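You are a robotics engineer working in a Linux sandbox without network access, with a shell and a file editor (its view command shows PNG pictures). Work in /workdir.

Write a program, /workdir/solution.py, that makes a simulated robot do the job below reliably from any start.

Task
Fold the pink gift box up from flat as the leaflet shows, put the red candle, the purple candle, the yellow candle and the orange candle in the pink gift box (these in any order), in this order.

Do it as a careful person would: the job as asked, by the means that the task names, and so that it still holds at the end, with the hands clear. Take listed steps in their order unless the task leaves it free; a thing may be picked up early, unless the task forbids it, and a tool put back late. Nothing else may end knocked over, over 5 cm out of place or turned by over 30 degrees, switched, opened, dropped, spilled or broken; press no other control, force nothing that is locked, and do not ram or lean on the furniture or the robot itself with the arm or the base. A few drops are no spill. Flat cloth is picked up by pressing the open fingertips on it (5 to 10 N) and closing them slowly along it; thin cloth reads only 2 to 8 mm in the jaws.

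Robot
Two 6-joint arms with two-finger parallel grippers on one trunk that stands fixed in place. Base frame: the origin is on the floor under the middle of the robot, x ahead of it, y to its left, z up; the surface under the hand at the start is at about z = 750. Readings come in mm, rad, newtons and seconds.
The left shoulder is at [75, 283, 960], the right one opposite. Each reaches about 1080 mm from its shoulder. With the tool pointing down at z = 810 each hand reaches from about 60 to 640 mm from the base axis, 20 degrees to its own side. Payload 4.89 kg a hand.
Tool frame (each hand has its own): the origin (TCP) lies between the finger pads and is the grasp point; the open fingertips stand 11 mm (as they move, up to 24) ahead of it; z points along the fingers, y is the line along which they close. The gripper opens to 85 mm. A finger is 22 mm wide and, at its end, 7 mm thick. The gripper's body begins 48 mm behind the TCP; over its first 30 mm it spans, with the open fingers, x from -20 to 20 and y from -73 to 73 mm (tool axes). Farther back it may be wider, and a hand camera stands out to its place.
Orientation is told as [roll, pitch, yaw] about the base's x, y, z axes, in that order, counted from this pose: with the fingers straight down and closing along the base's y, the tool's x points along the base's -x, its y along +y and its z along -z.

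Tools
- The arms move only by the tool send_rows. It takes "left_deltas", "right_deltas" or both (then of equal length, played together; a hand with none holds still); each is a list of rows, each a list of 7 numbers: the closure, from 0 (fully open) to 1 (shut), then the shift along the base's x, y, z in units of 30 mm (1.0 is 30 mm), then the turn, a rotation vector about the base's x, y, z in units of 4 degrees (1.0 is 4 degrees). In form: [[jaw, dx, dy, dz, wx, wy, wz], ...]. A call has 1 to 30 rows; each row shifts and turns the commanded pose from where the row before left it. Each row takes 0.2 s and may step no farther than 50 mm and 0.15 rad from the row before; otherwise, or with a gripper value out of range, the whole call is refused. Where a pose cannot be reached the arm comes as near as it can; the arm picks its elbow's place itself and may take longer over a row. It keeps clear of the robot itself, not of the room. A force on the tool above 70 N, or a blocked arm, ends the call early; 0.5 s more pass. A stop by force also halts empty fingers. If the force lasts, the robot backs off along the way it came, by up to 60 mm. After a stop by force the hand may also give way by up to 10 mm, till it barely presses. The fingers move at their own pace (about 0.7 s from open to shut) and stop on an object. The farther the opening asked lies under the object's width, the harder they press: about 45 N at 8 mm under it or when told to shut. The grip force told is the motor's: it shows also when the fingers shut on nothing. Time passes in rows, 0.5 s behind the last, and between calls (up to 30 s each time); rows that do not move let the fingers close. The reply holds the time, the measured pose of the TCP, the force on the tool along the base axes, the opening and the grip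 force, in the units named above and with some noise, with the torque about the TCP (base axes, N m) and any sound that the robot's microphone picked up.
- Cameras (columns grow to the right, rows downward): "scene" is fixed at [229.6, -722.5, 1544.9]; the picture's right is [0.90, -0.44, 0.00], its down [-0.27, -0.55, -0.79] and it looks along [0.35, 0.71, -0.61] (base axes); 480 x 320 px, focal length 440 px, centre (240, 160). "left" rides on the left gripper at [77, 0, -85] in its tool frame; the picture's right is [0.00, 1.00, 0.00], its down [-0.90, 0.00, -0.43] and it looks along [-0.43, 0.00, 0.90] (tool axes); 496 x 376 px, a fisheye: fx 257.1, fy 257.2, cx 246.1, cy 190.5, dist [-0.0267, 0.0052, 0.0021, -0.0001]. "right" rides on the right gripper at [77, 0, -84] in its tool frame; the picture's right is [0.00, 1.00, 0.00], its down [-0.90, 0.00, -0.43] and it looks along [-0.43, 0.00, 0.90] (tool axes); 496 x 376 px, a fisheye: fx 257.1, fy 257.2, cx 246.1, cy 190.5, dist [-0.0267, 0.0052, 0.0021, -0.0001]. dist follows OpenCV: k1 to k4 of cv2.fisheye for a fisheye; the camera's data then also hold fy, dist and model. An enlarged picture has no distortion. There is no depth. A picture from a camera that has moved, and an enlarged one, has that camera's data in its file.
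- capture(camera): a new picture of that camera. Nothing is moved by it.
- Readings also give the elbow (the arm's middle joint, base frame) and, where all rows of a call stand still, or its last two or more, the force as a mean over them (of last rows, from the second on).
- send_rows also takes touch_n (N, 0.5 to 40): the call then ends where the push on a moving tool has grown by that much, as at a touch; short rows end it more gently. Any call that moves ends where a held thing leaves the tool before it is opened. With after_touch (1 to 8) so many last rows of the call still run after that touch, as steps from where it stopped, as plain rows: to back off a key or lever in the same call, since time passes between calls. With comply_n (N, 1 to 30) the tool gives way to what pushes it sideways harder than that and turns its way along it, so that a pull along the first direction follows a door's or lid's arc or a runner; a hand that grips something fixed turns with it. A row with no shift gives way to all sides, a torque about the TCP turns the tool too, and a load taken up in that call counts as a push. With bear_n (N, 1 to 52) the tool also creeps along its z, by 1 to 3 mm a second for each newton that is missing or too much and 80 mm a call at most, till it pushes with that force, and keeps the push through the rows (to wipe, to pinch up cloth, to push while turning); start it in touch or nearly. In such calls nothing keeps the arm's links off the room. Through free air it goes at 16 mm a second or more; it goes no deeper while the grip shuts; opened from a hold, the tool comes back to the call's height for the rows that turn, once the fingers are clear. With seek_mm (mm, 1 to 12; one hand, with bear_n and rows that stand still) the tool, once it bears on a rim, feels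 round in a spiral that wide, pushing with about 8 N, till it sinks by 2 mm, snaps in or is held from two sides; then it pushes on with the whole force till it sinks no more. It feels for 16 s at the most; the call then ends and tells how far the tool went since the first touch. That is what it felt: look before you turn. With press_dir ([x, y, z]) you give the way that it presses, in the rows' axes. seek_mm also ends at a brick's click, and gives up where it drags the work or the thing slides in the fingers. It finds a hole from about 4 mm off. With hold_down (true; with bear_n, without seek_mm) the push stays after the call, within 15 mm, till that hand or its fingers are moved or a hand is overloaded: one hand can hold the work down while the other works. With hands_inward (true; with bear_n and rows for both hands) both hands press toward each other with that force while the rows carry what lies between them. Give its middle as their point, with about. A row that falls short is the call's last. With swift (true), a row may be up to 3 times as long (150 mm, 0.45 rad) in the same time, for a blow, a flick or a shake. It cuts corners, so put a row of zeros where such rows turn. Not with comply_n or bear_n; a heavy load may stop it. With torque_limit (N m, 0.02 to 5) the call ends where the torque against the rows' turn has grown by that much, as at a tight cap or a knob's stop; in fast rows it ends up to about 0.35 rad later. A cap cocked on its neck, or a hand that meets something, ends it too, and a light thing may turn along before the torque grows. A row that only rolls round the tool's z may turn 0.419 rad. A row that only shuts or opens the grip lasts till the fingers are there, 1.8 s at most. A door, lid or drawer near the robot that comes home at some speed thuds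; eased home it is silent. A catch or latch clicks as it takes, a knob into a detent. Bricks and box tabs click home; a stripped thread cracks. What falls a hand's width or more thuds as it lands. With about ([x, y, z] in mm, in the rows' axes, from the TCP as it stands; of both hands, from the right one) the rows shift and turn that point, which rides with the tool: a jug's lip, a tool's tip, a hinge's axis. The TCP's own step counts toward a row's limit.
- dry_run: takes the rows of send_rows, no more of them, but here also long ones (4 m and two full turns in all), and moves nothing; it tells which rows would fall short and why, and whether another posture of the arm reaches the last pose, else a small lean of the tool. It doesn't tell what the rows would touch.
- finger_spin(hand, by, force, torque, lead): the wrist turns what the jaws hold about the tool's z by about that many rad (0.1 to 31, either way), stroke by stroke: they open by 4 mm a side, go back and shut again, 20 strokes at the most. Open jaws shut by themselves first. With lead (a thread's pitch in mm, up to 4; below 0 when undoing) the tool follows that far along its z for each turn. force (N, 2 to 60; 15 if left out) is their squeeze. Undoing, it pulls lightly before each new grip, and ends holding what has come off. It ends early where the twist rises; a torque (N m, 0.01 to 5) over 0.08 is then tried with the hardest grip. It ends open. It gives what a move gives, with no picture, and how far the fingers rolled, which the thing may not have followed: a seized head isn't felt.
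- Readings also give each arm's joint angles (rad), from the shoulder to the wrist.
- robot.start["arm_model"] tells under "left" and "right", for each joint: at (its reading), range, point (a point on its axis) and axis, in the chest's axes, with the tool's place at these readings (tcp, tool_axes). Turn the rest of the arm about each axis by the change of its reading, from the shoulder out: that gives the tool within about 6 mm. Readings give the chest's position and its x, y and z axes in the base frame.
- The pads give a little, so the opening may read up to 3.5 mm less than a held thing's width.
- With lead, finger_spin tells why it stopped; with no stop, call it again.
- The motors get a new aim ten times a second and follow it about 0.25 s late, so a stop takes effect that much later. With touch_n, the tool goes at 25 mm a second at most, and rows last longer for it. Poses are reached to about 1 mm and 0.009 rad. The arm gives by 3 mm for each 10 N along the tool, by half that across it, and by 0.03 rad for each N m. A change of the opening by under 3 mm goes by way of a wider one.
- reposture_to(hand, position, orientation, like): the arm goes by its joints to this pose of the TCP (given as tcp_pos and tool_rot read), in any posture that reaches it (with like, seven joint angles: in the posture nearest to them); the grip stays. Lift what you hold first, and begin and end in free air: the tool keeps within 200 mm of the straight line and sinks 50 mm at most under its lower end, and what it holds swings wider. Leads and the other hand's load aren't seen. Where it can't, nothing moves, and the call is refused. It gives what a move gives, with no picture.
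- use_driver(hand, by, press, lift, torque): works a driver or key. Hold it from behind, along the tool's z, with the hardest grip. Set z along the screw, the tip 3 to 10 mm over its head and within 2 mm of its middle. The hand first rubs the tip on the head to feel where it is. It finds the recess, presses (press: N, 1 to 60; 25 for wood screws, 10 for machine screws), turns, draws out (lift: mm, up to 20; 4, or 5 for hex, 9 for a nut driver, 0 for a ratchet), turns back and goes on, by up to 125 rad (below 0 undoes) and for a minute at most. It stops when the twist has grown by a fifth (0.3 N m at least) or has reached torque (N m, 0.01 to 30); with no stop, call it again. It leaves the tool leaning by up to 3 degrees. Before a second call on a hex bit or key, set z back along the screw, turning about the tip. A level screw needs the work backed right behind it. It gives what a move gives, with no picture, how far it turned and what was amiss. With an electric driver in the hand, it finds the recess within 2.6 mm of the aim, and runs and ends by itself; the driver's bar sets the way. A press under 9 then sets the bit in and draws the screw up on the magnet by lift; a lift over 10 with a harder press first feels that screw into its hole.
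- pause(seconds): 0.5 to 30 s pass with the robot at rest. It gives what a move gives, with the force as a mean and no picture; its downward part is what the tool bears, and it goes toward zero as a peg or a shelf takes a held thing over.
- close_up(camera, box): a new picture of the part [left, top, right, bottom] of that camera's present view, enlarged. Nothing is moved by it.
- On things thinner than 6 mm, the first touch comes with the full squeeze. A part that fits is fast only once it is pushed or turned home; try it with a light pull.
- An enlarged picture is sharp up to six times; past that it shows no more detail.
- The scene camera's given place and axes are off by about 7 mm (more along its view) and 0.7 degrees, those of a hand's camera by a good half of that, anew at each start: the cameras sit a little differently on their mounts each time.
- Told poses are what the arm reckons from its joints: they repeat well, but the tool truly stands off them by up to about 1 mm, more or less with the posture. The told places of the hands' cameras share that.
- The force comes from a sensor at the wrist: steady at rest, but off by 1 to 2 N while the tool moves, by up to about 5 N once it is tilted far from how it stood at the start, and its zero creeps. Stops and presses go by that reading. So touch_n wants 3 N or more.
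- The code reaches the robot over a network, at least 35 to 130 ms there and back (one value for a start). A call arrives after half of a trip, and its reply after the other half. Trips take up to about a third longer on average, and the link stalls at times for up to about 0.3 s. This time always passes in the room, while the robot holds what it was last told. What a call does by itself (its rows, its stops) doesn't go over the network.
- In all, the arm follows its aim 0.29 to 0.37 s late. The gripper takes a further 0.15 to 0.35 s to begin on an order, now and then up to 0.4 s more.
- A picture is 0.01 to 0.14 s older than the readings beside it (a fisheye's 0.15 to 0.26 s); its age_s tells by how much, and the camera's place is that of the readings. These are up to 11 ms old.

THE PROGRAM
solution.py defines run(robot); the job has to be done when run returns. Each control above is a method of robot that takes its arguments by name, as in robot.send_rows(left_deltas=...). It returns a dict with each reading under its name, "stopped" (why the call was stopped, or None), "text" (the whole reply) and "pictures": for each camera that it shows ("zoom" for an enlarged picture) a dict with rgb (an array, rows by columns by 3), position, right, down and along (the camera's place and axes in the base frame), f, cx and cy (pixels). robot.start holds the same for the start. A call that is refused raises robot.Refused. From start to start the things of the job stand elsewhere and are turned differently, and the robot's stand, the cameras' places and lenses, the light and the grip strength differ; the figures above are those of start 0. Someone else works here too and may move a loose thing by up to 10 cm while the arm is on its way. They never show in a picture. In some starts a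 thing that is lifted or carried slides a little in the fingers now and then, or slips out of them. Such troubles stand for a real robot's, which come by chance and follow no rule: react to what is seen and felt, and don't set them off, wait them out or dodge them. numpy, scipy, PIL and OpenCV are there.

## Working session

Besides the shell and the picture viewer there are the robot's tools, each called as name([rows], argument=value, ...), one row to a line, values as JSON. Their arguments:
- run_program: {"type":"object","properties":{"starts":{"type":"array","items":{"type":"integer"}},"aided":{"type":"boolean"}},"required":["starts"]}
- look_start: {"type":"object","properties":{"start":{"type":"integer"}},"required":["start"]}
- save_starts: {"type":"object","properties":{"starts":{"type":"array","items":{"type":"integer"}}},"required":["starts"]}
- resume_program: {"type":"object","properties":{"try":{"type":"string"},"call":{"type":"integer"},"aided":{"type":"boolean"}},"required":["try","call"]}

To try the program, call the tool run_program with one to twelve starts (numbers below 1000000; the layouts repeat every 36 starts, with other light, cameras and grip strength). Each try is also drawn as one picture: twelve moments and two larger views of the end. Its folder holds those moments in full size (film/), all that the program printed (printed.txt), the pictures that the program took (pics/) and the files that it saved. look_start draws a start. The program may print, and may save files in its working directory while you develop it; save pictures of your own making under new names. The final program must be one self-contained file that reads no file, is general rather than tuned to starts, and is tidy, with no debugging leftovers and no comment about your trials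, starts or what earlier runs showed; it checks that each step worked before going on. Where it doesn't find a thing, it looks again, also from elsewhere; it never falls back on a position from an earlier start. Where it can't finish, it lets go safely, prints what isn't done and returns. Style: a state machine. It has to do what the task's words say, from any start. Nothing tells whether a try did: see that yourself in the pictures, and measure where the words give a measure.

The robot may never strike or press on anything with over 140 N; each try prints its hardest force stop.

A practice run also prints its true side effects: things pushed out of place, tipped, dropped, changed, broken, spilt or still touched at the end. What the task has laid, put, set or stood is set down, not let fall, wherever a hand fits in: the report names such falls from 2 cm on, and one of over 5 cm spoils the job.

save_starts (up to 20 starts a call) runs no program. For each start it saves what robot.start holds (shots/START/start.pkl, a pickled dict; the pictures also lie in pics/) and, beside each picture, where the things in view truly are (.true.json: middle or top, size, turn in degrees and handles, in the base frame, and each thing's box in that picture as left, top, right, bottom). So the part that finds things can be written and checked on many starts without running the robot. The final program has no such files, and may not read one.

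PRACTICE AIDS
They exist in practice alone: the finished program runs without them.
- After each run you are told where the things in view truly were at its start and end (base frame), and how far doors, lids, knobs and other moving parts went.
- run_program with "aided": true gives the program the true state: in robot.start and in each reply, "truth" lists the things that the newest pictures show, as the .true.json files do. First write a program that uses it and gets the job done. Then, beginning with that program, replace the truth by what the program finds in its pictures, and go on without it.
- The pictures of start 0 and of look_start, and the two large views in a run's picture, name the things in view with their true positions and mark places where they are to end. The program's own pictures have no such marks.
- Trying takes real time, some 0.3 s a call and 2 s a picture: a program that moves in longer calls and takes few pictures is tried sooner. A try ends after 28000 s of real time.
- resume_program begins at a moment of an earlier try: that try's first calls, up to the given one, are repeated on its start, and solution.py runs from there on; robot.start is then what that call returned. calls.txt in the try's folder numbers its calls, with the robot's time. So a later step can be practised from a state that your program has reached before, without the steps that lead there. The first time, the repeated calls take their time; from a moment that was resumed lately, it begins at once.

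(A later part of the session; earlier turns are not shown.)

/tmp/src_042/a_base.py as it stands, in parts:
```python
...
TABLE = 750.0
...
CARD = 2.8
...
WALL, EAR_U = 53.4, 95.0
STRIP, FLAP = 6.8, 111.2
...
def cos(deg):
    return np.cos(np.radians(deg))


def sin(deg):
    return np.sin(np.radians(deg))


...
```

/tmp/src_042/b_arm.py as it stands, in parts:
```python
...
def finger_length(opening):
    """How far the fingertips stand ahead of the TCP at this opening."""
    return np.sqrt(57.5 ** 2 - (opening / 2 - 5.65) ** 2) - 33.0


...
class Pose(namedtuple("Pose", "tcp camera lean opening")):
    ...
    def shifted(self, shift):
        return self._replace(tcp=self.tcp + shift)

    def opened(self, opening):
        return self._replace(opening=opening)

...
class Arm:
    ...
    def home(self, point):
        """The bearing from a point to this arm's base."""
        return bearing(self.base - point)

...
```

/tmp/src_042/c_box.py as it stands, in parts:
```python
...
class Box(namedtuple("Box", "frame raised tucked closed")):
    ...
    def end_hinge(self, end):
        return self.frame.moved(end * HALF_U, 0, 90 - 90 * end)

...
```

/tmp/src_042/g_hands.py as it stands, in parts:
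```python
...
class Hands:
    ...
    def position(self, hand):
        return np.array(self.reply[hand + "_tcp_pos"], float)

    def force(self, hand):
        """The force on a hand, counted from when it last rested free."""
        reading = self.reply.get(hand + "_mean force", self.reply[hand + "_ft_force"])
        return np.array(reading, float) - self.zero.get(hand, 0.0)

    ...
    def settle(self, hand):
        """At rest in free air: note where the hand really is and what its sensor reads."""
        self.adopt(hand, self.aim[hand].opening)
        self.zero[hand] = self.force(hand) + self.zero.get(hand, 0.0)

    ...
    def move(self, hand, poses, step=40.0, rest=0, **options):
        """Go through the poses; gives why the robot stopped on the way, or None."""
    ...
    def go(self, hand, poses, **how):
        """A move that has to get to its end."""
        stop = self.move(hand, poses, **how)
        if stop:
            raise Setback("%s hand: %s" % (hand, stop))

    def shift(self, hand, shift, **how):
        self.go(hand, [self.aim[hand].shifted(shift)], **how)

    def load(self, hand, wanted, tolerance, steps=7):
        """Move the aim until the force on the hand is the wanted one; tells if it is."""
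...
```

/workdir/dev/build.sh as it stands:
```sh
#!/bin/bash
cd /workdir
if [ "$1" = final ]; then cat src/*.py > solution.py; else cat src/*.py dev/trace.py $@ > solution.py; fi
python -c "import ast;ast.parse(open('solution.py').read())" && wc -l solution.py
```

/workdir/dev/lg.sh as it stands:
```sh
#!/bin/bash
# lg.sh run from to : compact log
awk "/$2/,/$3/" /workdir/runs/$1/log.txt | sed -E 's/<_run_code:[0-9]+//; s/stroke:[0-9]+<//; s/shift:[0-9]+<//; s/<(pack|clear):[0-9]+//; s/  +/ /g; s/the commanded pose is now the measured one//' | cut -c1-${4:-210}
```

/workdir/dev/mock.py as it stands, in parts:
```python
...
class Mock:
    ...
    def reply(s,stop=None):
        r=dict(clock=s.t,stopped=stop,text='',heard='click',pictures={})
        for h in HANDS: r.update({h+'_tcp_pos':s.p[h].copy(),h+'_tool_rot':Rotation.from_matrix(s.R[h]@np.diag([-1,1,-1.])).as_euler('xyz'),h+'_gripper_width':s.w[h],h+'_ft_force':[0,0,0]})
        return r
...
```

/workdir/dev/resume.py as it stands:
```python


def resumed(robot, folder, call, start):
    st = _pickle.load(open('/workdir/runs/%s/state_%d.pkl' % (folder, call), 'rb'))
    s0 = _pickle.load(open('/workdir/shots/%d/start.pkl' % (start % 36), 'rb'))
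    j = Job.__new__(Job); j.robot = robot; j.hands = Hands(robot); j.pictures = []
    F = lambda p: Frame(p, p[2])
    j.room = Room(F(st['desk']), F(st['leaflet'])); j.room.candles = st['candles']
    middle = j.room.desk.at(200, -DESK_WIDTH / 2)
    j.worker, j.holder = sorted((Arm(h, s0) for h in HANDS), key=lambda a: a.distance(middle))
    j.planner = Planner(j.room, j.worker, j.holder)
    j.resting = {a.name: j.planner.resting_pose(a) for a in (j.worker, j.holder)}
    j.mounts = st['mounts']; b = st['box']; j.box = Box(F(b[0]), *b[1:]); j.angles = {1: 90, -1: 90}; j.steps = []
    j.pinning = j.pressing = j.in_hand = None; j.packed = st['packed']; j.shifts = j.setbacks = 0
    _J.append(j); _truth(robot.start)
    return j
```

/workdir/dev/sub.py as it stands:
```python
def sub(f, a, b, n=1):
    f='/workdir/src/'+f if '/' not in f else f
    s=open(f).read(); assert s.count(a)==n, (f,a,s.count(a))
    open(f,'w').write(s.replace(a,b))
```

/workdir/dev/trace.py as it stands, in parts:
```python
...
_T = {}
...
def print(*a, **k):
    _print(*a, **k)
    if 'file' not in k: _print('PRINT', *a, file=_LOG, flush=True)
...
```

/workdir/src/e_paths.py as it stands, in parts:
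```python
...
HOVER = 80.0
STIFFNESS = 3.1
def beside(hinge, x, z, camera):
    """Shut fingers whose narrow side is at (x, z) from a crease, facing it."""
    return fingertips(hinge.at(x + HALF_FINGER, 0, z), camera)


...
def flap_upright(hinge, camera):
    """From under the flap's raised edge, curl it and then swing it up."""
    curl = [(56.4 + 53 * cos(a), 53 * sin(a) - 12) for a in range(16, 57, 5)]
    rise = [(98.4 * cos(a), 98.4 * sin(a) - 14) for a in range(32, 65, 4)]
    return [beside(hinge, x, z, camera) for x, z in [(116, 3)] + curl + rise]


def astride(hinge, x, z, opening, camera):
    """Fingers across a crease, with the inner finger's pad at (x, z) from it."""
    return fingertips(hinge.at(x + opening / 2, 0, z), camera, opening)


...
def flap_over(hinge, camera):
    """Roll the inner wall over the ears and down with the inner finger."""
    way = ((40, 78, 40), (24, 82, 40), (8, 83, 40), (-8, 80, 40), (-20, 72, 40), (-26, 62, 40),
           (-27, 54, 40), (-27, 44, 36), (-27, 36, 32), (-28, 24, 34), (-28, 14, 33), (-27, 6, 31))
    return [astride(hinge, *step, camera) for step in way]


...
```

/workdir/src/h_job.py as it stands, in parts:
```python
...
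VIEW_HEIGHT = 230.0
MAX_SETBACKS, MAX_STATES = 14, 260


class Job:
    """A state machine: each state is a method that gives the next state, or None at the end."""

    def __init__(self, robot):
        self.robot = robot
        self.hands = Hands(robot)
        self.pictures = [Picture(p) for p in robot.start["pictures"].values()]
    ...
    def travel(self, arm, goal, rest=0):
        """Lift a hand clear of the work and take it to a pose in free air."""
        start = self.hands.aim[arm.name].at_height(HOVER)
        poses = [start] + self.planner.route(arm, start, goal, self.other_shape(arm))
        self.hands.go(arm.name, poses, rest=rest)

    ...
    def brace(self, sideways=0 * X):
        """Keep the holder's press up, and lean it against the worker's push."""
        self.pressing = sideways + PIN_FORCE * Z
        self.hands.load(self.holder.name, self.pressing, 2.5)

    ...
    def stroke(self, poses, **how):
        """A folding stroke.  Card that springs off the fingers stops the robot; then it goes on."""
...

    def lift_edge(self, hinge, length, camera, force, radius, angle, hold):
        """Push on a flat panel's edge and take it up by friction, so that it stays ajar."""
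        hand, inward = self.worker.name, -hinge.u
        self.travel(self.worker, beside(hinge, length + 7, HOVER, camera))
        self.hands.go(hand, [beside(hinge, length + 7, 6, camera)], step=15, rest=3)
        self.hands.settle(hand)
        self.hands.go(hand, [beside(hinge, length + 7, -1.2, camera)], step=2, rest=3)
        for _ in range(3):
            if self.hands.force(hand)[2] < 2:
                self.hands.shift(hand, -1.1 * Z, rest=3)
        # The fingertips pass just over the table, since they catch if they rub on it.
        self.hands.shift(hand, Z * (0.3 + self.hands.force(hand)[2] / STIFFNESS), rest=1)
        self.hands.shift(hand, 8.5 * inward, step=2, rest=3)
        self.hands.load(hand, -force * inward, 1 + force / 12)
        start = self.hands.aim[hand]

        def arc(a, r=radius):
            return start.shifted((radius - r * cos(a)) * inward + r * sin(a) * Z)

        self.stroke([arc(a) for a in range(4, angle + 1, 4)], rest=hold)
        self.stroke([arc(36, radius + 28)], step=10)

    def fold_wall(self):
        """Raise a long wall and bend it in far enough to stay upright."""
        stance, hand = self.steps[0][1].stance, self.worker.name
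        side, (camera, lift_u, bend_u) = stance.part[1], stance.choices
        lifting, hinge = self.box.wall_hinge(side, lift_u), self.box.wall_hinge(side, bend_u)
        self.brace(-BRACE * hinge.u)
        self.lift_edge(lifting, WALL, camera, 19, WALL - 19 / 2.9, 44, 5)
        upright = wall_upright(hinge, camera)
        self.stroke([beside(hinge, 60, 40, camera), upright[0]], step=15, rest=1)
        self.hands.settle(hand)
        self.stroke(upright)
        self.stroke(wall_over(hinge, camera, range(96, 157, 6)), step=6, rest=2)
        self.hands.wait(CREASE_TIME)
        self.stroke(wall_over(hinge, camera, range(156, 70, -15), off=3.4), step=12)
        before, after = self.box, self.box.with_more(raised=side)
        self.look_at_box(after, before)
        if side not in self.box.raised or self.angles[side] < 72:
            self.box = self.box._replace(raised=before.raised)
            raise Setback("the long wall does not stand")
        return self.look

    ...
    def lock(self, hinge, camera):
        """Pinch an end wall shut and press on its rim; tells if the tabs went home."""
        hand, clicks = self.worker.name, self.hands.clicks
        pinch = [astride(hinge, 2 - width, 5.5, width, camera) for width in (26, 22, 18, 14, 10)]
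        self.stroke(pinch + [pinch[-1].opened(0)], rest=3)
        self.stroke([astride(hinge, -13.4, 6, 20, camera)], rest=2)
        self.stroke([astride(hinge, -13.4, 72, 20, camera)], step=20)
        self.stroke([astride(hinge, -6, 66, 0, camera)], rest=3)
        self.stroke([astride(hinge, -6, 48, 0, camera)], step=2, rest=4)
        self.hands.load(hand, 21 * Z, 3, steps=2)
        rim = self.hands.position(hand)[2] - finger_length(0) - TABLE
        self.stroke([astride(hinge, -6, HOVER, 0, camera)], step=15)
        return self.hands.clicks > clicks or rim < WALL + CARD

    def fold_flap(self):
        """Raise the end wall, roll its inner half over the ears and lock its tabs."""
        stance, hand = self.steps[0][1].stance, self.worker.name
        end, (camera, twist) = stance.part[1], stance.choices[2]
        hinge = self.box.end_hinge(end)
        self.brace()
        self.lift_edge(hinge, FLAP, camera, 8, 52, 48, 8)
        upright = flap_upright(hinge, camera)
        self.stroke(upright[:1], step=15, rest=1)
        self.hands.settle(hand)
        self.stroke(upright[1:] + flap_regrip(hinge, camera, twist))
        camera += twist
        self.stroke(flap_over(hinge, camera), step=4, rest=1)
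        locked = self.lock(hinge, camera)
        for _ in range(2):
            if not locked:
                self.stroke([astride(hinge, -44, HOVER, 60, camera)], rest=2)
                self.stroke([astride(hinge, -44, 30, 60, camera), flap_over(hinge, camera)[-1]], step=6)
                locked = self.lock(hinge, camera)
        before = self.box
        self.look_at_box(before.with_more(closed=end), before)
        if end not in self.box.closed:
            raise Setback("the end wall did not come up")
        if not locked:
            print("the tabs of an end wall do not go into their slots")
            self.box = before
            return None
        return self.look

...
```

```bash
cd /workdir; cat > /tmp/x1.py <<'EOF'


def run(robot):
    j = resumed(robot, '046_start55', 173, 55); H = j.hands; hand = j.worker.name
    hinge = j.box.end_hinge(-1); cam = H.aim[hand].camera; inward = -hinge.u
    H.aim[hand] = H.aim[hand].opened(0); H.aim[j.holder.name] = H.aim[j.holder.name].opened(0)
    H.settle(hand)
    j.pressing = 38 * Z; H.zero[j.holder.name] = 0 * Z
    def show(tag):
        print(tag, H.force(hand) @ hinge.axes,  [round(_T[k]['now']) for k in ('left outer wall', 'left wall top', 'left inner wall')], H.reply.get('heard') or '')
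    H.shift(hand, 8.5 * inward, step=2, rest=3)
    H.load(hand, -8 * inward, 1.6); show('push')
    start = H.aim[hand]
    def arc(a, r):
        return start.shifted((55.2 - r * cos(a)) * inward + r * sin(a) * Z)
    for lo, hi, rest in ((4, 16, 1), (20, 32, 1), (36, 48, 8)):
        H.move(hand, [arc(a, np.interp(a, (0, 24), (55.2, 56.4))) for a in range(lo, hi + 1, 4)], rest=rest); show(hi)
    H.move(hand, [arc(36, 80)], step=10); show('off')
    upright = flap_upright(hinge, cam)
    H.move(hand, upright[:1], step=15, rest=1); H.settle(hand)
    for a in (upright[1:4], upright[4:7], upright[7:10], upright[10:14], upright[14:]):
        H.move(hand, a, rest=1); show('up')
EOF
dev/build.sh dev/resume.py /tmp/x1.py; grep -n "^ *18[0-9]\|^ *17[5-9]" runs/046_start55/calls.txt | cut -c1-150
```

```text
1871 solution.py
175:175 455.6 s send_rows
176:176 457.7 s send_rows
177:177 459.2 s send_rows
178:178 460.3 s send_rows
179:179 462.6 s send_rows
180:180 464.0 s send_rows
181:181 465.5 s send_rows
182:182 467.0 s send_rows
183:183 471.7 s send_rows
184:184 473.2 s send_rows
185:185 474.7 s send_rows
186:186 479.8 s send_rows
187:187 484.7 s send_rows
188:188 490.0 s send_rows
189:189 495.1 s send_rows
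```

resume_program(try="046_start55", call=178, aided=true)

```text
start 55: the program ran to its end; ended at 481 s after 12 calls; force stops 0; side effects: gift box is still touched; gift box left inner is still touched; picture: runs/051_start55/film.png
truly, at the start (base frame, mm): pink gift box middle [438.0, 204.0, 751.0], turned 74.0 degrees; red candle middle [400.0, 568.0, 769.0], turned -53.0 degrees; pink gift box inside top [434.0, 205.0, 753.0], turned 74.0 degrees; purple candle middle [499.0, 612.0, 769.0], turned -30.0 degrees; yellow candle middle [560.0, -6.0, 769.0], turned 16.0 degrees; orange candle middle [470.0, 1.0, 769.0], turned 129.0 degrees; pink gift box right back ear middle [384.0, 349.0, 751.0], turned to 0.0 degrees (shut 90.0, open 0.0); pink gift box right inner wall middle [488.0, 382.0, 751.0], turned to 0.0 degrees (shut 90.0, open 0.0); pink gift box right wall top middle [480.0, 353.0, 751.0], turned to 0.0 degrees (shut 90.0, open 0.0); pink gift box right outer wall middle [472.0, 325.0, 751.0], turned to 0.0 degrees (shut 90.0, open 0.0); pink gift box left wall top middle [396.0, 55.0, 751.0], turned to 0.0 degrees (shut 90.0, open 0.0); pink gift box left outer wall middle [404.0, 84.0, 751.0], turned to 0.0 degrees (shut 90.0, open 0.0); pink gift box left inner wall middle [388.0, 27.0, 751.0], turned to 0.0 degrees (shut 90.0, open 0.0); pink gift box left back ear middle [316.0, 110.0, 751.0], turned to 0.0 degrees (shut 90.0, open 0.0); pink gift box left front ear middle [493.0, 60.0, 751.0], turned to 0.0 degrees (shut 90.0, open 0.0); pink gift box back wall middle [349.0, 230.0, 751.0], turned to 0.0 degrees (shut 90.0, open 0.0)
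truly, at the end (base frame, mm): pink gift box middle [451.0, 198.0, 751.0], turned -65.0 degrees; red candle middle [400.0, 568.0, 769.0], turned -53.0 degrees; pink gift box inside top [454.0, 199.0, 753.0], turned -65.0 degrees; purple candle middle [499.0, 612.0, 769.0], turned -30.0 degrees; yellow candle middle [560.0, -6.0, 769.0], turned 16.0 degrees; orange candle middle [499.0, 504.0, 769.0], turned -171.0 degrees; pink gift box left inner wall middle [392.0, 326.0, 816.0], turned to 13.3 degrees (shut 90.0, open 0.0); pink gift box left wall top middle [392.0, 326.0, 787.0], turned to 41.9 degrees (shut 90.0, open 0.0); pink gift box right inner wall middle [489.0, 114.0, 778.0], turned to 86.1 degrees (shut 90.0, open 0.0); pink gift box back wall middle [511.0, 225.0, 778.0], turned to 89.8 degrees (shut 90.0, open 0.0); pink gift box front wall middle [389.0, 169.0, 778.0], turned to 85.9 degrees (shut 90.0, open 0.0); pink gift box right outer wall middle [492.0, 108.0, 778.0], turned to 89.5 degrees (shut 90.0, open 0.0); pink gift box right wall top middle [490.0, 111.0, 804.0], turned to 93.1 degrees (shut 90.0, open 0.0); pink gift box right back ear middle [524.0, 126.0, 777.0], turned to 89.6 degrees (shut 90.0, open 0.0); pink gift box right front ear middle [455.0, 95.0, 779.0], turned to 89.5 degrees (shut 90.0, open 0.0); pink gift box left outer wall middle [401.0, 306.0, 768.0], turned to 37.0 degrees (shut 90.0, open 0.0)
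truly, parts that move: pink gift box right back ear turns from 90 (shut) to 0 (open) degrees: 0 at the start, -53.3 to 142.6 on the way, 89.6 at the end; pink gift box right inner wall turns from 90 (shut) to 0 (open) degrees: 0 at the start, 0 to 109.2 on the way, 86.1 at the end; pink gift box right wall top turns from 90 (shut) to 0 (open) degrees: 0 at the start, 0 to 97.8 on the way, 93.1 at the end; pink gift box right outer wall turns from 90 (shut) to 0 (open) degrees: 0 at the start, 0 to 90.5 on the way, 89.5 at the end; pink gift box left wall top turns from 90 (shut) to 0 (open) degrees: 0 at the start, 0 to 41.9 on the way, 41.9 at the end; pink gift box left outer wall turns from 90 (shut) to 0 (open) degrees: 0 at the start, 0 to 37 on the way, 37 at the end; pink gift box left inner wall turns from 90 (shut) to 0 (open) degrees: 0 at the start, 0 to 15.7 on the way, 13.3 at the end; pink gift box left back ear turns from 90 (shut) to 0 (open) degrees: 0 at the start, -53.3 to 144.2 on the way, 84.7 at the end
push [7.4 0.9 0.2] [0, 0, 0] 
16 [ 6.9 -0.6  0.1] [4, 5, 4] 
32 [ 8.7 -0.2  2.5] [3, 14, 13] 
48 [6.3 1.  2.8] [0, 34, 16] 
off [-0.8 -1.  -0.3] [0, 13, 2] 
up [9.7 1.9 2.5] [0, 19, 6] 
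up [9.2 1.7 4. ] [0, 28, 12] 
up [ 4.7 -0.3  0.9] [1, 41, 16] 
up [ 1.8 -0.4 -0.9] [17, 41, 14] 
up [ 2.7  0.9 -0.2] [37, 42, 13]
```

```bash
cd /workdir; sed -i 's/(55.2, 56.4)/(55.2, 57.6)/' /tmp/x1.py; dev/build.sh dev/resume.py /tmp/x1.py
```

```text
1871 solution.py
```

resume_program(try="046_start55", call=178, aided=true)

```text
start 55: the program crashed; ended at 464 s after 2 calls; force stops 0; side effects: gift box is still touched; gift box left inner is still touched; picture: runs/052_start55/film.png
truly, at the start (base frame, mm): pink gift box middle [438.0, 204.0, 751.0], turned 74.0 degrees; red candle middle [400.0, 568.0, 769.0], turned -53.0 degrees; pink gift box inside top [434.0, 205.0, 753.0], turned 74.0 degrees; purple candle middle [499.0, 612.0, 769.0], turned -30.0 degrees; yellow candle middle [560.0, -6.0, 769.0], turned 16.0 degrees; orange candle middle [470.0, 1.0, 769.0], turned 129.0 degrees; pink gift box right back ear middle [384.0, 349.0, 751.0], turned to 0.0 degrees (shut 90.0, open 0.0); pink gift box right inner wall middle [488.0, 382.0, 751.0], turned to 0.0 degrees (shut 90.0, open 0.0); pink gift box right wall top middle [480.0, 353.0, 751.0], turned to 0.0 degrees (shut 90.0, open 0.0); pink gift box right outer wall middle [472.0, 325.0, 751.0], turned to 0.0 degrees (shut 90.0, open 0.0); pink gift box left wall top middle [396.0, 55.0, 751.0], turned to 0.0 degrees (shut 90.0, open 0.0); pink gift box left outer wall middle [404.0, 84.0, 751.0], turned to 0.0 degrees (shut 90.0, open 0.0); pink gift box left inner wall middle [388.0, 27.0, 751.0], turned to 0.0 degrees (shut 90.0, open 0.0); pink gift box left back ear middle [316.0, 110.0, 751.0], turned to 0.0 degrees (shut 90.0, open 0.0); pink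 gift box left front ear middle [493.0, 60.0, 751.0], turned to 0.0 degrees (shut 90.0, open 0.0); pink gift box back wall middle [349.0, 230.0, 751.0], turned to 0.0 degrees (shut 90.0, open 0.0)
truly, at the end (base frame, mm): pink gift box middle [451.0, 198.0, 751.0], turned -65.0 degrees; red candle middle [400.0, 568.0, 769.0], turned -53.0 degrees; pink gift box inside top [454.0, 200.0, 753.0], turned -65.0 degrees; purple candle middle [499.0, 612.0, 769.0], turned -30.0 degrees; yellow candle middle [560.0, -6.0, 769.0], turned 16.0 degrees; orange candle middle [499.0, 504.0, 769.0], turned -171.0 degrees; pink gift box left inner wall middle [374.0, 366.0, 752.0], turned to -0.0 degrees (shut 90.0, open 0.0); pink gift box right inner wall middle [489.0, 115.0, 778.0], turned to 86.1 degrees (shut 90.0, open 0.0); pink gift box back wall middle [511.0, 226.0, 778.0], turned to 89.8 degrees (shut 90.0, open 0.0); pink gift box front wall middle [388.0, 170.0, 778.0], turned to 85.9 degrees (shut 90.0, open 0.0); pink gift box right outer wall middle [491.0, 108.0, 778.0], turned to 89.5 degrees (shut 90.0, open 0.0); pink gift box right wall top middle [490.0, 111.0, 804.0], turned to 93.2 degrees (shut 90.0, open 0.0); pink gift box left outer wall middle [399.0, 312.0, 752.0], turned to 0.3 degrees (shut 90.0, open 0.0); pink gift box left front ear middle [375.0, 270.0, 779.0], turned to 85.4 degrees (shut 90.0, open 0.0); pink gift box left back ear middle [444.0, 302.0, 777.0], turned to 84.7 degrees (shut 90.0, open 0.0); leaflet middle [720.0, 304.0, 883.0], turned -85.0 degrees
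truly, parts that move: pink gift box right back ear turns from 90 (shut) to 0 (open) degrees: 0 at the start, 0 to 0 on the way, 0 at the end; pink gift box right inner wall turns from 90 (shut) to 0 (open) degrees: 0 at the start, 0 to 86.1 on the way, 86.1 at the end; pink gift box right wall top turns from 90 (shut) to 0 (open) degrees: 0 at the start, 0 to 93.2 on the way, 93.2 at the end; pink gift box right outer wall turns from 90 (shut) to 0 (open) degrees: 0 at the start, 0 to 89.5 on the way, 89.5 at the end; pink gift box left wall top turns from 90 (shut) to 0 (open) degrees: 0 at the start, 0 to 0 on the way, 0 at the end; pink gift box left outer wall turns from 90 (shut) to 0 (open) degrees: 0 at the start, 0 to 0.3 on the way, 0.3 at the end; pink gift box left inner wall turns from 90 (shut) to 0 (open) degrees: 0 at the start, 0 to 0 on the way, -0 at the end; pink gift box left back ear turns from 90 (shut) to 0 (open) degrees: 0 at the start, 0 to 84.7 on the way, 84.7 at the end
Traceback (most recent call last):
  File "solution.py", line 1861, in run
    H.load(hand, -8 * inward, 1.6); show('push')
                                    ~~~~^^^^^^^^
  File "solution.py", line 1859, in show
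    print(tag, H.force(hand) @ hinge.axes,  [round(_T[k]['now']) for k in ('left outer wall', 'left wall top', 'left inner wall')], H.reply.get('heard') or '')
                                                   ~~^^^
KeyError: 'left wall top'
```

```bash
cd /workdir; sed -i "s/round(_T\[k\]\['now'\])/round(_T.get(k, {'now': -99})['now'])/" /tmp/x1.py; dev/build.sh dev/resume.py /tmp/x1.py
```

```text
1871 solution.py
```

resume_program(try="046_start55", call=178, aided=true)

```text
start 55: the program ran to its end; ended at 481 s after 12 calls; force stops 0; side effects: gift box is still touched; gift box left inner is still touched; picture: runs/053_start55/film.png
truly, at the start (base frame, mm): pink gift box middle [438.0, 204.0, 751.0], turned 74.0 degrees; red candle middle [400.0, 568.0, 769.0], turned -53.0 degrees; pink gift box inside top [434.0, 205.0, 753.0], turned 74.0 degrees; purple candle middle [499.0, 612.0, 769.0], turned -30.0 degrees; yellow candle middle [560.0, -6.0, 769.0], turned 16.0 degrees; orange candle middle [470.0, 1.0, 769.0], turned 129.0 degrees; pink gift box right back ear middle [384.0, 349.0, 751.0], turned to 0.0 degrees (shut 90.0, open 0.0); pink gift box right inner wall middle [488.0, 382.0, 751.0], turned to 0.0 degrees (shut 90.0, open 0.0); pink gift box right wall top middle [480.0, 353.0, 751.0], turned to 0.0 degrees (shut 90.0, open 0.0); pink gift box right outer wall middle [472.0, 325.0, 751.0], turned to 0.0 degrees (shut 90.0, open 0.0); pink gift box left wall top middle [396.0, 55.0, 751.0], turned to 0.0 degrees (shut 90.0, open 0.0); pink gift box left outer wall middle [404.0, 84.0, 751.0], turned to 0.0 degrees (shut 90.0, open 0.0); pink gift box left inner wall middle [388.0, 27.0, 751.0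], turned to 0.0 degrees (shut 90.0, open 0.0); pink gift box left back ear middle [316.0, 110.0, 751.0], turned to 0.0 degrees (shut 90.0, open 0.0); pink gift box left front ear middle [493.0, 60.0, 751.0], turned to 0.0 degrees (shut 90.0, open 0.0); pink gift box back wall middle [349.0, 230.0, 751.0], turned to 0.0 degrees (shut 90.0, open 0.0)
truly, at the end (base frame, mm): pink gift box middle [451.0, 198.0, 751.0], turned -65.0 degrees; red candle middle [400.0, 568.0, 769.0], turned -53.0 degrees; pink gift box inside top [454.0, 199.0, 753.0], turned -65.0 degrees; purple candle middle [499.0, 612.0, 769.0], turned -30.0 degrees; yellow candle middle [560.0, -6.0, 769.0], turned 16.0 degrees; orange candle middle [499.0, 504.0, 769.0], turned -171.0 degrees; pink gift box left inner wall middle [392.0, 326.0, 815.0], turned to 14.6 degrees (shut 90.0, open 0.0); pink gift box left wall top middle [392.0, 327.0, 786.0], turned to 42.6 degrees (shut 90.0, open 0.0); pink gift box right inner wall middle [489.0, 114.0, 778.0], turned to 86.1 degrees (shut 90.0, open 0.0); pink gift box back wall middle [511.0, 225.0, 778.0], turned to 89.8 degrees (shut 90.0, open 0.0); pink gift box front wall middle [389.0, 169.0, 778.0], turned to 85.9 degrees (shut 90.0, open 0.0); pink gift box right outer wall middle [492.0, 108.0, 778.0], turned to 89.5 degrees (shut 90.0, open 0.0); pink gift box right wall top middle [490.0, 111.0, 804.0], turned to 93.1 degrees (shut 90.0, open 0.0); pink gift box right front ear middle [455.0, 95.0, 779.0], turned to 89.5 degrees (shut 90.0, open 0.0); pink gift box left outer wall middle [401.0, 307.0, 767.0], turned to 35.9 degrees (shut 90.0, open 0.0); pink gift box left front ear middle [375.0, 270.0, 779.0], turned to 85.4 degrees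 (shut 90.0, open 0.0)
truly, parts that move: pink gift box right back ear turns from 90 (shut) to 0 (open) degrees: 0 at the start, 0 to 0 on the way, 0 at the end; pink gift box right inner wall turns from 90 (shut) to 0 (open) degrees: 0 at the start, 0 to 86.1 on the way, 86.1 at the end; pink gift box right wall top turns from 90 (shut) to 0 (open) degrees: 0 at the start, 0 to 93.2 on the way, 93.1 at the end; pink gift box right outer wall turns from 90 (shut) to 0 (open) degrees: 0 at the start, 0 to 89.5 on the way, 89.5 at the end; pink gift box left wall top turns from 90 (shut) to 0 (open) degrees: 0 at the start, 0 to 42.6 on the way, 42.6 at the end; pink gift box left outer wall turns from 90 (shut) to 0 (open) degrees: 0 at the start, -0.1 to 35.9 on the way, 35.9 at the end; pink gift box left inner wall turns from 90 (shut) to 0 (open) degrees: 0 at the start, 0 to 16.7 on the way, 14.6 at the end; pink gift box left back ear turns from 90 (shut) to 0 (open) degrees: 0 at the start, 0 to 85.5 on the way, 85.5 at the end
push [7.4 0.9 0.2] [0, -99, 0] 
16 [ 4.9 -0.9  0.2] [5, -99, 3] 
32 [ 8.2 -0.2  1.9] [5, -99, 11] 
48 [6.2 1.2 2.4] [2, -99, 16] 
off [-0.9 -0.9 -0.5] [0, -99, 2] 
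up [11.   1.7  2.4] [0, -99, 6] 
up [12.5  2.2  5.4] [0, -99, 13] 
up [4.7 0.4 1.5] [0, -99, 17] 
up [ 1.8  1.6 -0.9] [16, -99, 15] 
up [3.7 0.1 1.2] [36, -99, 15]
```

```bash
cd /workdir; grep -h "click" runs/04[456]_start*/log.txt | sed -E 's/.* t[0-9.]+ ([a-z_:0-9<]+) W.* (click.*)/\1 \2/' | sed -E 's/stroke:[0-9]+<//' | sort | uniq -c; dev/lg.sh 046_start57 "STATE fold_flap" "STATE look" 230 | sed -n 14,32p; grep -h "heard\|thud" runs/046_start4[03]/log.txt | head; grep -h -B3 -A8 "slip\|left the tool" runs/046_start40/log.txt | grep -v "fold_\|lock" | cut -c1-250 | tail -40
```

```text
     12 lock:1581<fold_flap:1600 click 
     22 lock:1596<fold_flap:1615 click 
      1 lock:1596<fold_flap:1620 click 
 #125 t324.1 fold_flap:1614 W [-101.4 -1.4 97.7] [-0.9 -0.6 3.1] w39.5 H [-0.1 1.3 38.2] bw=85 fw=84 lbe=90 lfe=90 liw=35 low=90 lwt=20 rbe=-24 rfe=-16 
 #126 t329.1 fold_flap:1614 W [-86. -2. 30.7] [0.2 1.3 3.5] w31.5 H [-0. 1.1 38. ] bw=86 fw=86 lbe=90 lfe=90 liw=61 low=89 lwt=98 rbe=-24 rfe=-16 
 #127 t331.9 lock:1592<fold_flap:1615 W [-93.1 -1.9 32.4] [2.2 5.6 4.9] w9.1 H [-0.1 0.5 37.8] bw=86 fw=86 lbe=90 lfe=90 liw=109 low=90 lwt=71 rbe=-24 rfe=-16 
 #128 t334.4 lock:1593<fold_flap:1615 W [-94.7 -2.1 30.6] [-0.3 -0.3 -0.6] w20.5 H [-0.2 1. 38.1] bw=86 fw=86 lbe=90 lfe=90 liw=103 low=90 lwt=76 rbe=-24 rfe=-16 
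 #129 t335.8 lock:1594<fold_flap:1615 W [-95.4 -2.2 96.1] [-0.7 -1.2 -0.4] w20.5 H [ 0.8 0.6 37.3] bw=86 fw=86 lbe=90 lfe=90 liw=102 low=90 lwt=77 rbe=-24 rfe=-16 
 #130 t337.2 lock:1595<fold_flap:1615 W [-92.5 -2.2 90.3] [-0.2 -0.8 -0.5] w0.0 H [-0.2 1.1 38. ] bw=86 fw=86 lbe=90 lfe=90 liw=102 low=90 lwt=77 rbe=-24 rfe=-16 
 #131 t340.5 lock:1596<fold_flap:1615 W [-91.5 -2.8 80.8] [-4.4 1.7 19.2] w0.0 H [ 0.8 0.3 37.1] bw=86 fw=86 lbe=90 lfe=90 liw=92 low=90 lwt=88 rbe=-24 rfe=-16 click, click 
 #132 t341.9 load:1197<lock:1597 W [-91.8 -2.6 80.7] [ 1.3 0.2 20.8] w0.0 H [ 0.7 0.2 37.2] bw=86 fw=86 lbe=90 lfe=90 liw=91 low=89 lwt=88 rbe=-24 rfe=-16 
 #133 t343.1 lock:1599<fold_flap:1615 W [-92.2 -2.1 104.3] [ 0. -0.9 0. ] w0.0 H [ 0.3 1.1 37.8] bw=86 fw=86 lbe=90 lfe=90 liw=91 low=89 lwt=88 rbe=-24 rfe=-16 
 #134 t345.6 travel:1271<view:1309<view_box:1318 W [ 22.5 -93. 254.2] [-0.4 -0.4 0.2] w0.0 H [-0.2 0.6 37.9] bw=86 fw=86 lbe=90 lfe=90 liw=91 low=89 lwt=88 rbe=-24 rfe=-16 
 candles p[ 373. -167.]e0 o[ 327. -586.]e4 r[150. -53.]e2 y[ 121. -658.]e3
 locate [-1, 1] [(-1, -1), (-1, 1)] [-1] [ 653.7 -338. 62. ] ang [89.7 89.5] n 51 score 12861 err [1.9 0.6] 0.0 age 0 
 locate [-1, 1] [(-1, -1), (-1, 1)] [] [ 696.4 -263. 66.8] ang [90. 99.8] n 47 score 10338 err [-83.8 10.1] -4.8 age 0 
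STATE look #135 t346
STATE fold_flap #170 t436
 #171 t442.4 travel:1271<lift_edge:1517<fold_flap:1608 W [228.4 -1.6 105.2] [-0.5 -0.5 -0.7] w0.0 H [ 0.3 0.3 37.3] bw=90 fw=86 lbe=90 lfe=90 liw=91 low=89 lwt=88 rbe=83 rfe=85 
 #172 t444.6 lift_edge:1518<fold_flap:1608 W [227.9 -1.9 31.2] [-0.6 -0.6 0. ] w0.0 H [ 0.4 0.5 37.3] bw=90 fw=86 lbe=90 lfe=90 liw=91 low=89 lwt=88 rbe=83 rfe=85 
 #173 t446.9 lift_edge:1520<fold_flap:1608 W [228.1 -0.9 25.5] [ 0.1 -1.7 3.9] w0.0 H [ 0.7 0.5 37.1] bw=90 fw=86 lbe=90 lfe=90 liw=91 low=89 lwt=88 rbe=83 rfe=85 
 #174 t447.9 lift_edge:1525<fold_flap:1608 W [228. -0.9 25.5] [ 1.2 -0.7 2.6] w0.0 H [ 0.6 0.7 37.3] bw=90 fw=86 lbe=90 lfe=90 liw=91 low=89 lwt=88 rbe=83 rfe=85 
   #251 t640.2 take_candle:1655<carry:1680<pack:1705 W [-216.7 -203.5   33.3] [0.4 0.6 0.3] w72.5 H [-1.  -0.1  0.5] bw=89 fw=86 lbe=90 lfe=90 liw=91 low=89 lwt=88 rbe=90 rfe=90 riw=91 row=89 rwt=88  
   #252 t642.9 grip:1203<take_candle:1658<carry:1680 W [-216.7 -203.5   33.5] [0.1 0.5 0.4] w47.9 H [-1.   0.1  0.6] bw=89 fw=86 lbe=90 lfe=90 liw=91 low=89 lwt=88 rbe=90 rfe=90 riw=91 row=89 rwt=88  
  MOVED orange candle [50. 45.  0.] since t643
   #253 t645.1 carry:1685<pack:1705<_run_code:88 W [-169.3 -144.1   70.2] [-0.2  0.7 -0.5] w0.0 H [-1.2 -0.8  0.6] bw=89 fw=86 lbe=90 lfe=90 liw=91 low=89 lwt=88 rbe=90 rfe=90 riw=91 row=89 rwt=88  STOP stopped in row 8 (right hand): the held thing l
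PRINT setback in pack: right hand: stopped in row 8 (right hand): the held thing left the tool; the commanded pose is now the measured one
STATE recover #253 t645
   #254 t647.0 release:1208<let_go:1726<recover:1731 W [-170.  -143.8   69.5] [0.1 0.7 0.5] w19.9 H [-0.8 -0.6  0.1] bw=89 fw=86 lbe=90 lfe=90 liw=91 low=89 lwt=88 rbe=90 rfe=90 riw=91 row=89 rwt=88  
   #255 t649.2 let_go:1728<recover:1731<_run_code:88 W [-170.1 -143.7  143.8] [0.8 0.7 0.6] w19.9 H [-1.1 -0.7  0. ] bw=89 fw=86 lbe=90 lfe=90 liw=91 low=89 lwt=88 rbe=90 rfe=90 riw=91 row=89 rwt=88  
   #256 t650.4 let_go:1728<recover:1731<_run_code:88 W [-170.1 -143.7  143.6] [0.5 0.7 0.5] w19.9 H [-0.8 -0.2  0.4] bw=89 fw=86 lbe=90 lfe=90 liw=91 low=89 lwt=88 rbe=90 rfe=90 riw=91 row=89 rwt=88  
STATE look #256 t650
   #257 t653.4 travel:1271<view:1309<view_box:1318 W [ 46.7   1.  252.9] [0.3 0.6 0.4] w0.0 H [-0.9 -0.2  0.3] bw=89 fw=86 lbe=90 lfe=90 liw=91 low=89 lwt=88 rbe=90 rfe=90 riw=91 row=89 rwt=88  
  candles r[ 155. -370.]e1 p[341. -55.]e2 y[ 190. -421.]e2
  locate [-1, 1] [(-1, -1), (-1, 1), (1, -1), (1, 1)] [-1, 1] [ 672.5 -418.4  -11.1] ang [91.4 90.7] n 69 score 12132 err [0.3 1.4] 0.1 age 0 
```

```bash
cd /workdir; f=$(grep -l "lock:1596<fold_flap:1620" runs/04[456]_start*/log.txt); echo $f; grep -B16 -A4 "lock:1596<fold_flap:1620" $f | sed -E 's/stroke:[0-9]+<//; s/  +/ /g' | cut -c1-200
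```

```text
runs/046_start36/log.txt
 #139 t412.7 fold_flap:1612<_run_code:88 W [174.7 0.1 97.3] [-1.8 0.5 0.9] w40.0 H [-0.3 -1.3 38.4] bw=86 fw=88 lbe=83 lfe=84 liw=32 low=42 lwt=18 rbe=-14 rfe=-23 
 #140 t418.1 fold_flap:1614<_run_code:88 W [100.7 -0.8 97.9] [0.1 1.3 3.6] w40.3 H [-0.8 -1. 38.4] bw=84 fw=86 lbe=90 lfe=90 liw=34 low=90 lwt=20 rbe=-14 rfe=-23 
 #141 t423.9 fold_flap:1614<_run_code:88 W [85.7 -1. 28.2] [ 2.7 -4.4 -4.1] w32.0 H [-1.8 -0.8 38.6] bw=86 fw=86 lbe=89 lfe=89 liw=58 low=89 lwt=97 rbe=-14 rfe=-23 
 #142 t426.9 lock:1592<fold_flap:1615 W [94.9 -1. 27.8] [-1. -1.2 -1.4] w9.1 H [-1.2 -1.3 38.3] bw=86 fw=86 lbe=90 lfe=90 liw=111 low=90 lwt=69 rbe=-14 rfe=-23 
 #143 t428.7 lock:1593<fold_flap:1615 W [94.1 -1.2 30.1] [-0.3 -0.4 -0. ] w20.3 H [-1.2 -0.9 38.3] bw=86 fw=86 lbe=90 lfe=90 liw=109 low=90 lwt=70 rbe=-14 rfe=-23 
 #144 t430.3 lock:1594<fold_flap:1615 W [94.8 -0.9 95.8] [-0.4 -0.3 0.2] w20.3 H [-1.2 -0.8 38.4] bw=86 fw=86 lbe=90 lfe=90 liw=109 low=90 lwt=70 rbe=-14 rfe=-23 
 #145 t431.9 lock:1595<fold_flap:1615 W [92. -0.8 90.6] [-0. -0.4 0.3] w0.0 H [-1.4 -1. 38.4] bw=86 fw=86 lbe=90 lfe=90 liw=109 low=90 lwt=70 rbe=-14 rfe=-23 
 #146 t435.2 lock:1596<fold_flap:1615 W [91.7 -0.5 81.2] [-6. -1. 22.1] w0.0 H [-0.3 0.3 37.8] bw=86 fw=86 lbe=90 lfe=90 liw=109 low=90 lwt=70 rbe=-14 rfe=-23 
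 #147 t436.8 shift:1189<load:1197<lock:1597 W [91.6 -0.5 81.2] [-1.1 1.3 21.1] w0.0 H [-0.6 -0. 37.9] bw=86 fw=86 lbe=90 lfe=90 liw=109 low=90 lwt=70 rbe=-14 rfe=-23 
 #148 t438.2 lock:1599<fold_flap:1615 W [ 91.7 -0.8 103.8] [ 0.1 -0.1 -0.3] w0.0 H [-1.2 -0.5 38.4] bw=86 fw=86 lbe=90 lfe=90 liw=109 low=90 lwt=70 rbe=-14 rfe=-23 
 #149 t439.5 fold_flap:1618<_run_code:88 W [83.4 -0.9 99. ] [-0.2 -0.5 0.1] w60.5 H [-0.8 -0.5 38.4] bw=86 fw=86 lbe=90 lfe=90 liw=109 low=90 lwt=70 rbe=-14 rfe=-23 
 #150 t443.1 fold_flap:1619<_run_code:88 W [86.4 -0.9 29.3] [-0.8 -0.4 0.5] w31.7 H [-0.6 -0.3 38. ] bw=86 fw=86 lbe=90 lfe=90 liw=109 low=90 lwt=70 rbe=-14 rfe=-23 
 #151 t446.3 lock:1592<fold_flap:1620 W [94.9 -1.2 29. ] [ 1.9 -0.4 0.3] w9.1 H [-1.2 -0. 38.7] bw=86 fw=86 lbe=90 lfe=90 liw=110 low=90 lwt=70 rbe=-14 rfe=-23 
 #152 t448.1 lock:1593<fold_flap:1620 W [94. -1.2 29.4] [-0.4 -0.3 -0.1] w20.3 H [-1.1 0.1 38.4] bw=86 fw=86 lbe=90 lfe=90 liw=105 low=90 lwt=74 rbe=-14 rfe=-23 
 #153 t449.6 lock:1594<fold_flap:1620 W [95. -0.6 96.1] [-0.3 -0.8 0. ] w20.3 H [-0.6 -0.3 38.9] bw=86 fw=86 lbe=90 lfe=90 liw=104 low=90 lwt=75 rbe=-14 rfe=-23 
 #154 t451.2 lock:1595<fold_flap:1620 W [91.9 -0.5 90.2] [-0.3 -0.2 0.5] w0.0 H [-0.7 -0.2 38.5] bw=86 fw=86 lbe=90 lfe=90 liw=104 low=90 lwt=75 rbe=-14 rfe=-23 
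 #155 t454.6 lock:1596<fold_flap:1620 W [91.3 -0.9 79.3] [-5.1 -1.9 19.3] w0.0 H [ 0.1 0.4 37.7] bw=86 fw=86 lbe=90 lfe=90 liw=90 low=90 lwt=90 rbe=-14 rfe=-23 click, click 
 #156 t456.1 shift:1189<load:1197<lock:1597 W [90.5 -0.7 79.1] [-0.4 -0.5 19.8] w0.0 H [ 0. 0.2 37.7] bw=86 fw=86 lbe=90 lfe=90 liw=89 low=90 lwt=91 rbe=-14 rfe=-23 
 #157 t457.5 lock:1599<fold_flap:1620 W [ 91.8 -0.8 104.3] [-0.5 -0.2 -0.4] w0.0 H [-0.2 -0.3 38.6] bw=86 fw=86 lbe=90 lfe=90 liw=89 low=89 lwt=90 rbe=-14 rfe=-23 
 #158 t460.2 travel:1271<view:1309<view_box:1318 W [ 24.7 -91. 254.2] [-0.5 -0.6 0.5] w0.0 H [ 0.2 0. 38.7] bw=86 fw=86 lbe=90 lfe=90 liw=89 low=89 lwt=90 rbe=-14 rfe=-23 
 candles r[ 88. -78.]e1 p[ 362. -284.]e2 y[ 290. -654.]e3 o[ 204. -662.]e1
```

```bash
cd /workdir; cat > /tmp/ed.py <<'EOF'
exec(open('/workdir/dev/sub.py').read())
sub('h_job.py', '''    def lift_edge(self, hinge, length, camera, force, radius, angle, hold):
        """Push on a flat panel's edge and take it up by friction, so that it stays ajar."""
''', '''    def lift_edge(self, hinge, length, camera, force, ease, angle, hold):
        """Push on a flat panel's edge and take it up by friction, so that it stays ajar.

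        The edge is taken round the nearest crease but one of a flap, or round
        a wall's crease; on the way the push is eased by `ease` mm.
        """
''')
EOF
grep -n "lift_edge" src/*.py; cat dev/sub.py
```

```text
src/h_job.py:298:    def lift_edge(self, hinge, length, camera, force, radius, angle, hold):
src/h_job.py:326:        self.lift_edge(lifting, WALL, camera, 19, WALL - 19 / 2.9, 44, 5)
src/h_job.py:392:        self.lift_edge(hinge, FLAP, camera, 8, 52, 48, 8)
def sub(f, a, b, n=1):
    f='/workdir/src/'+f if '/' not in f else f
    s=open(f).read(); assert s.count(a)==n, (f,a,s.count(a))
    open(f,'w').write(s.replace(a,b))
```

```bash
cd /workdir; cat > /tmp/ed.py <<'EOF'
exec(open('/workdir/dev/sub.py').read())
sub('h_job.py', '''MAX_SETBACKS, MAX_STATES = 14, 260
''', '''MAX_SETBACKS, MAX_STATES = 14, 260

# How an edge is lifted: its distance from the floor's crease, the push on it, the radius of its
# arc, how far that widens on the way, the angle reached, and the rows for which it is held there.
# A flap needs the wider arc: under a hard push it would bend at the wrong one of its two creases.
Lift = namedtuple("Lift", "length force radius ease angle hold")
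WALL_LIFT = Lift(WALL, 19.0, 46.8, 0.0, 44, 5)
FLAP_LIFT = Lift(FLAP, 8.0, 55.2, 2.4, 48, 8)
''')
s=open('/workdir/src/h_job.py').read()
a=s.index('    def lift_edge('); b=s.index('    def fold_wall(')
s=s[:a]+'''    def lift_edge(self, hinge, camera, lift):
        """Push on a flat panel's edge and take it up by friction, so that it stays ajar."""
        hand, inward, before = self.worker.name, -hinge.u, lift.length + 7
        self.travel(self.worker, beside(hinge, before, HOVER, camera))
        self.hands.go(hand, [beside(hinge, before, 6, camera)], step=15, rest=3)
        self.hands.settle(hand)
        self.hands.go(hand, [beside(hinge, before, -1.2, camera)], step=2, rest=3)
        for _ in range(3):
            if self.hands.force(hand)[2] < 2:
                self.hands.shift(hand, -1.1 * Z, rest=3)
        # The fingertips pass just over the table, since they catch if they rub on it.
        self.hands.shift(hand, Z * (0.3 + self.hands.force(hand)[2] / STIFFNESS), rest=1)
        self.hands.shift(hand, 8.5 * inward, step=2, rest=3)
        self.hands.load(hand, -lift.force * inward, 1 + lift.force / 12)
        centre = self.hands.aim[hand].shifted(lift.radius * inward)

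        def arc(angle, wider):
            return centre.shifted((lift.radius + wider) * (sin(angle) * Z - cos(angle) * inward))

        self.stroke([arc(a, lift.ease * min(a / 24, 1)) for a in range(4, lift.angle + 1, 4)],
                    rest=lift.hold)
        self.stroke([arc(36, 28)], step=10)

'''+s[b:]
open('/workdir/src/h_job.py','w').write(s)
sub('h_job.py','self.lift_edge(lifting, WALL, camera, 19, WALL - 19 / 2.9, 44, 5)','self.lift_edge(lifting, camera, WALL_LIFT)')
sub('h_job.py','self.lift_edge(hinge, FLAP, camera, 8, 52, 48, 8)','self.lift_edge(hinge, camera, FLAP_LIFT)')
sub('h_job.py','''        """Pinch an end wall shut and press on its rim; tells if the tabs went home."""
        hand, clicks = self.worker.name, self.hands.clicks
''','''        """Pinch an end wall shut and press on its rim, which drives the tabs into their slots."""
''')
sub('h_job.py','''        self.hands.load(hand, 21 * Z, 3, steps=2)
        rim = self.hands.position(hand)[2] - finger_length(0) - TABLE
        self.stroke([astride(hinge, -6, HOVER, 0, camera)], step=15)
        return self.hands.clicks > clicks or rim < WALL + CARD
''','''        self.hands.load(self.worker.name, 21 * Z, 3, steps=2)
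        self.stroke([astride(hinge, -6, HOVER, 0, camera)], step=15)
''')
sub('h_job.py','''        hinge = self.box.end_hinge(end)
        self.brace()
        self.lift_edge''','''        hinge, clicks = self.box.end_hinge(end), self.hands.clicks
        self.brace()
        self.lift_edge''')
sub('h_job.py','''        locked = self.lock(hinge, camera)
        for _ in range(2):
            if not locked:
                self.stroke([astride(hinge, -44, HOVER, 60, camera)], rest=2)
                self.stroke([astride(hinge, -44, 30, 60, camera), flap_over(hinge, camera)[-1]], step=6)
                locked = self.lock(hinge, camera)
''','''        self.lock(hinge, camera)
        for _ in range(3):
            if self.hands.clicks == clicks:
                self.stroke([astride(hinge, -44, HOVER, 60, camera)], rest=2)
                self.stroke([astride(hinge, -44, 30, 60, camera), flap_over(hinge, camera)[-1]], step=6)
                self.lock(hinge, camera)
''')
sub('h_job.py','''        if not locked:
            print("the tabs of an end wall do not go into their slots")''','''        if self.hands.clicks == clicks:
            print("the tabs of an end wall do not click into their slots")''')
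EOF
python /tmp/ed.py && dev/build.sh && cat dev/smoke.py | head -30 && grep -n "heard\|click" dev/mock.py dev/smoke.py; python dev/smoke.py 25
```

```text
1838 solution.py
"""Runs the traced build on the mock, with a truth list, to catch slips in the tracing."""
import os; os.makedirs('/tmp/smoke',exist_ok=True); os.chdir('/tmp/smoke')
exec(open('/workdir/dev/mock.py').read().replace("if __name__=='__main__':","if 0:"))
exec(open('/workdir/dev/trace.py').read())
n=int(sys.argv[1]); m=Mock(n); T=load(n)[1]; _cap=m.capture
def cap(camera):
    r=_cap(camera); return dict(pictures=r['pictures'],truth=list(T.values()),text='')
m.capture=cap; run(m)
dev/mock.py:15:        r=dict(clock=s.t,stopped=stop,text='',heard='click',pictures={})
done
t 511.14999999998423 real 39
```

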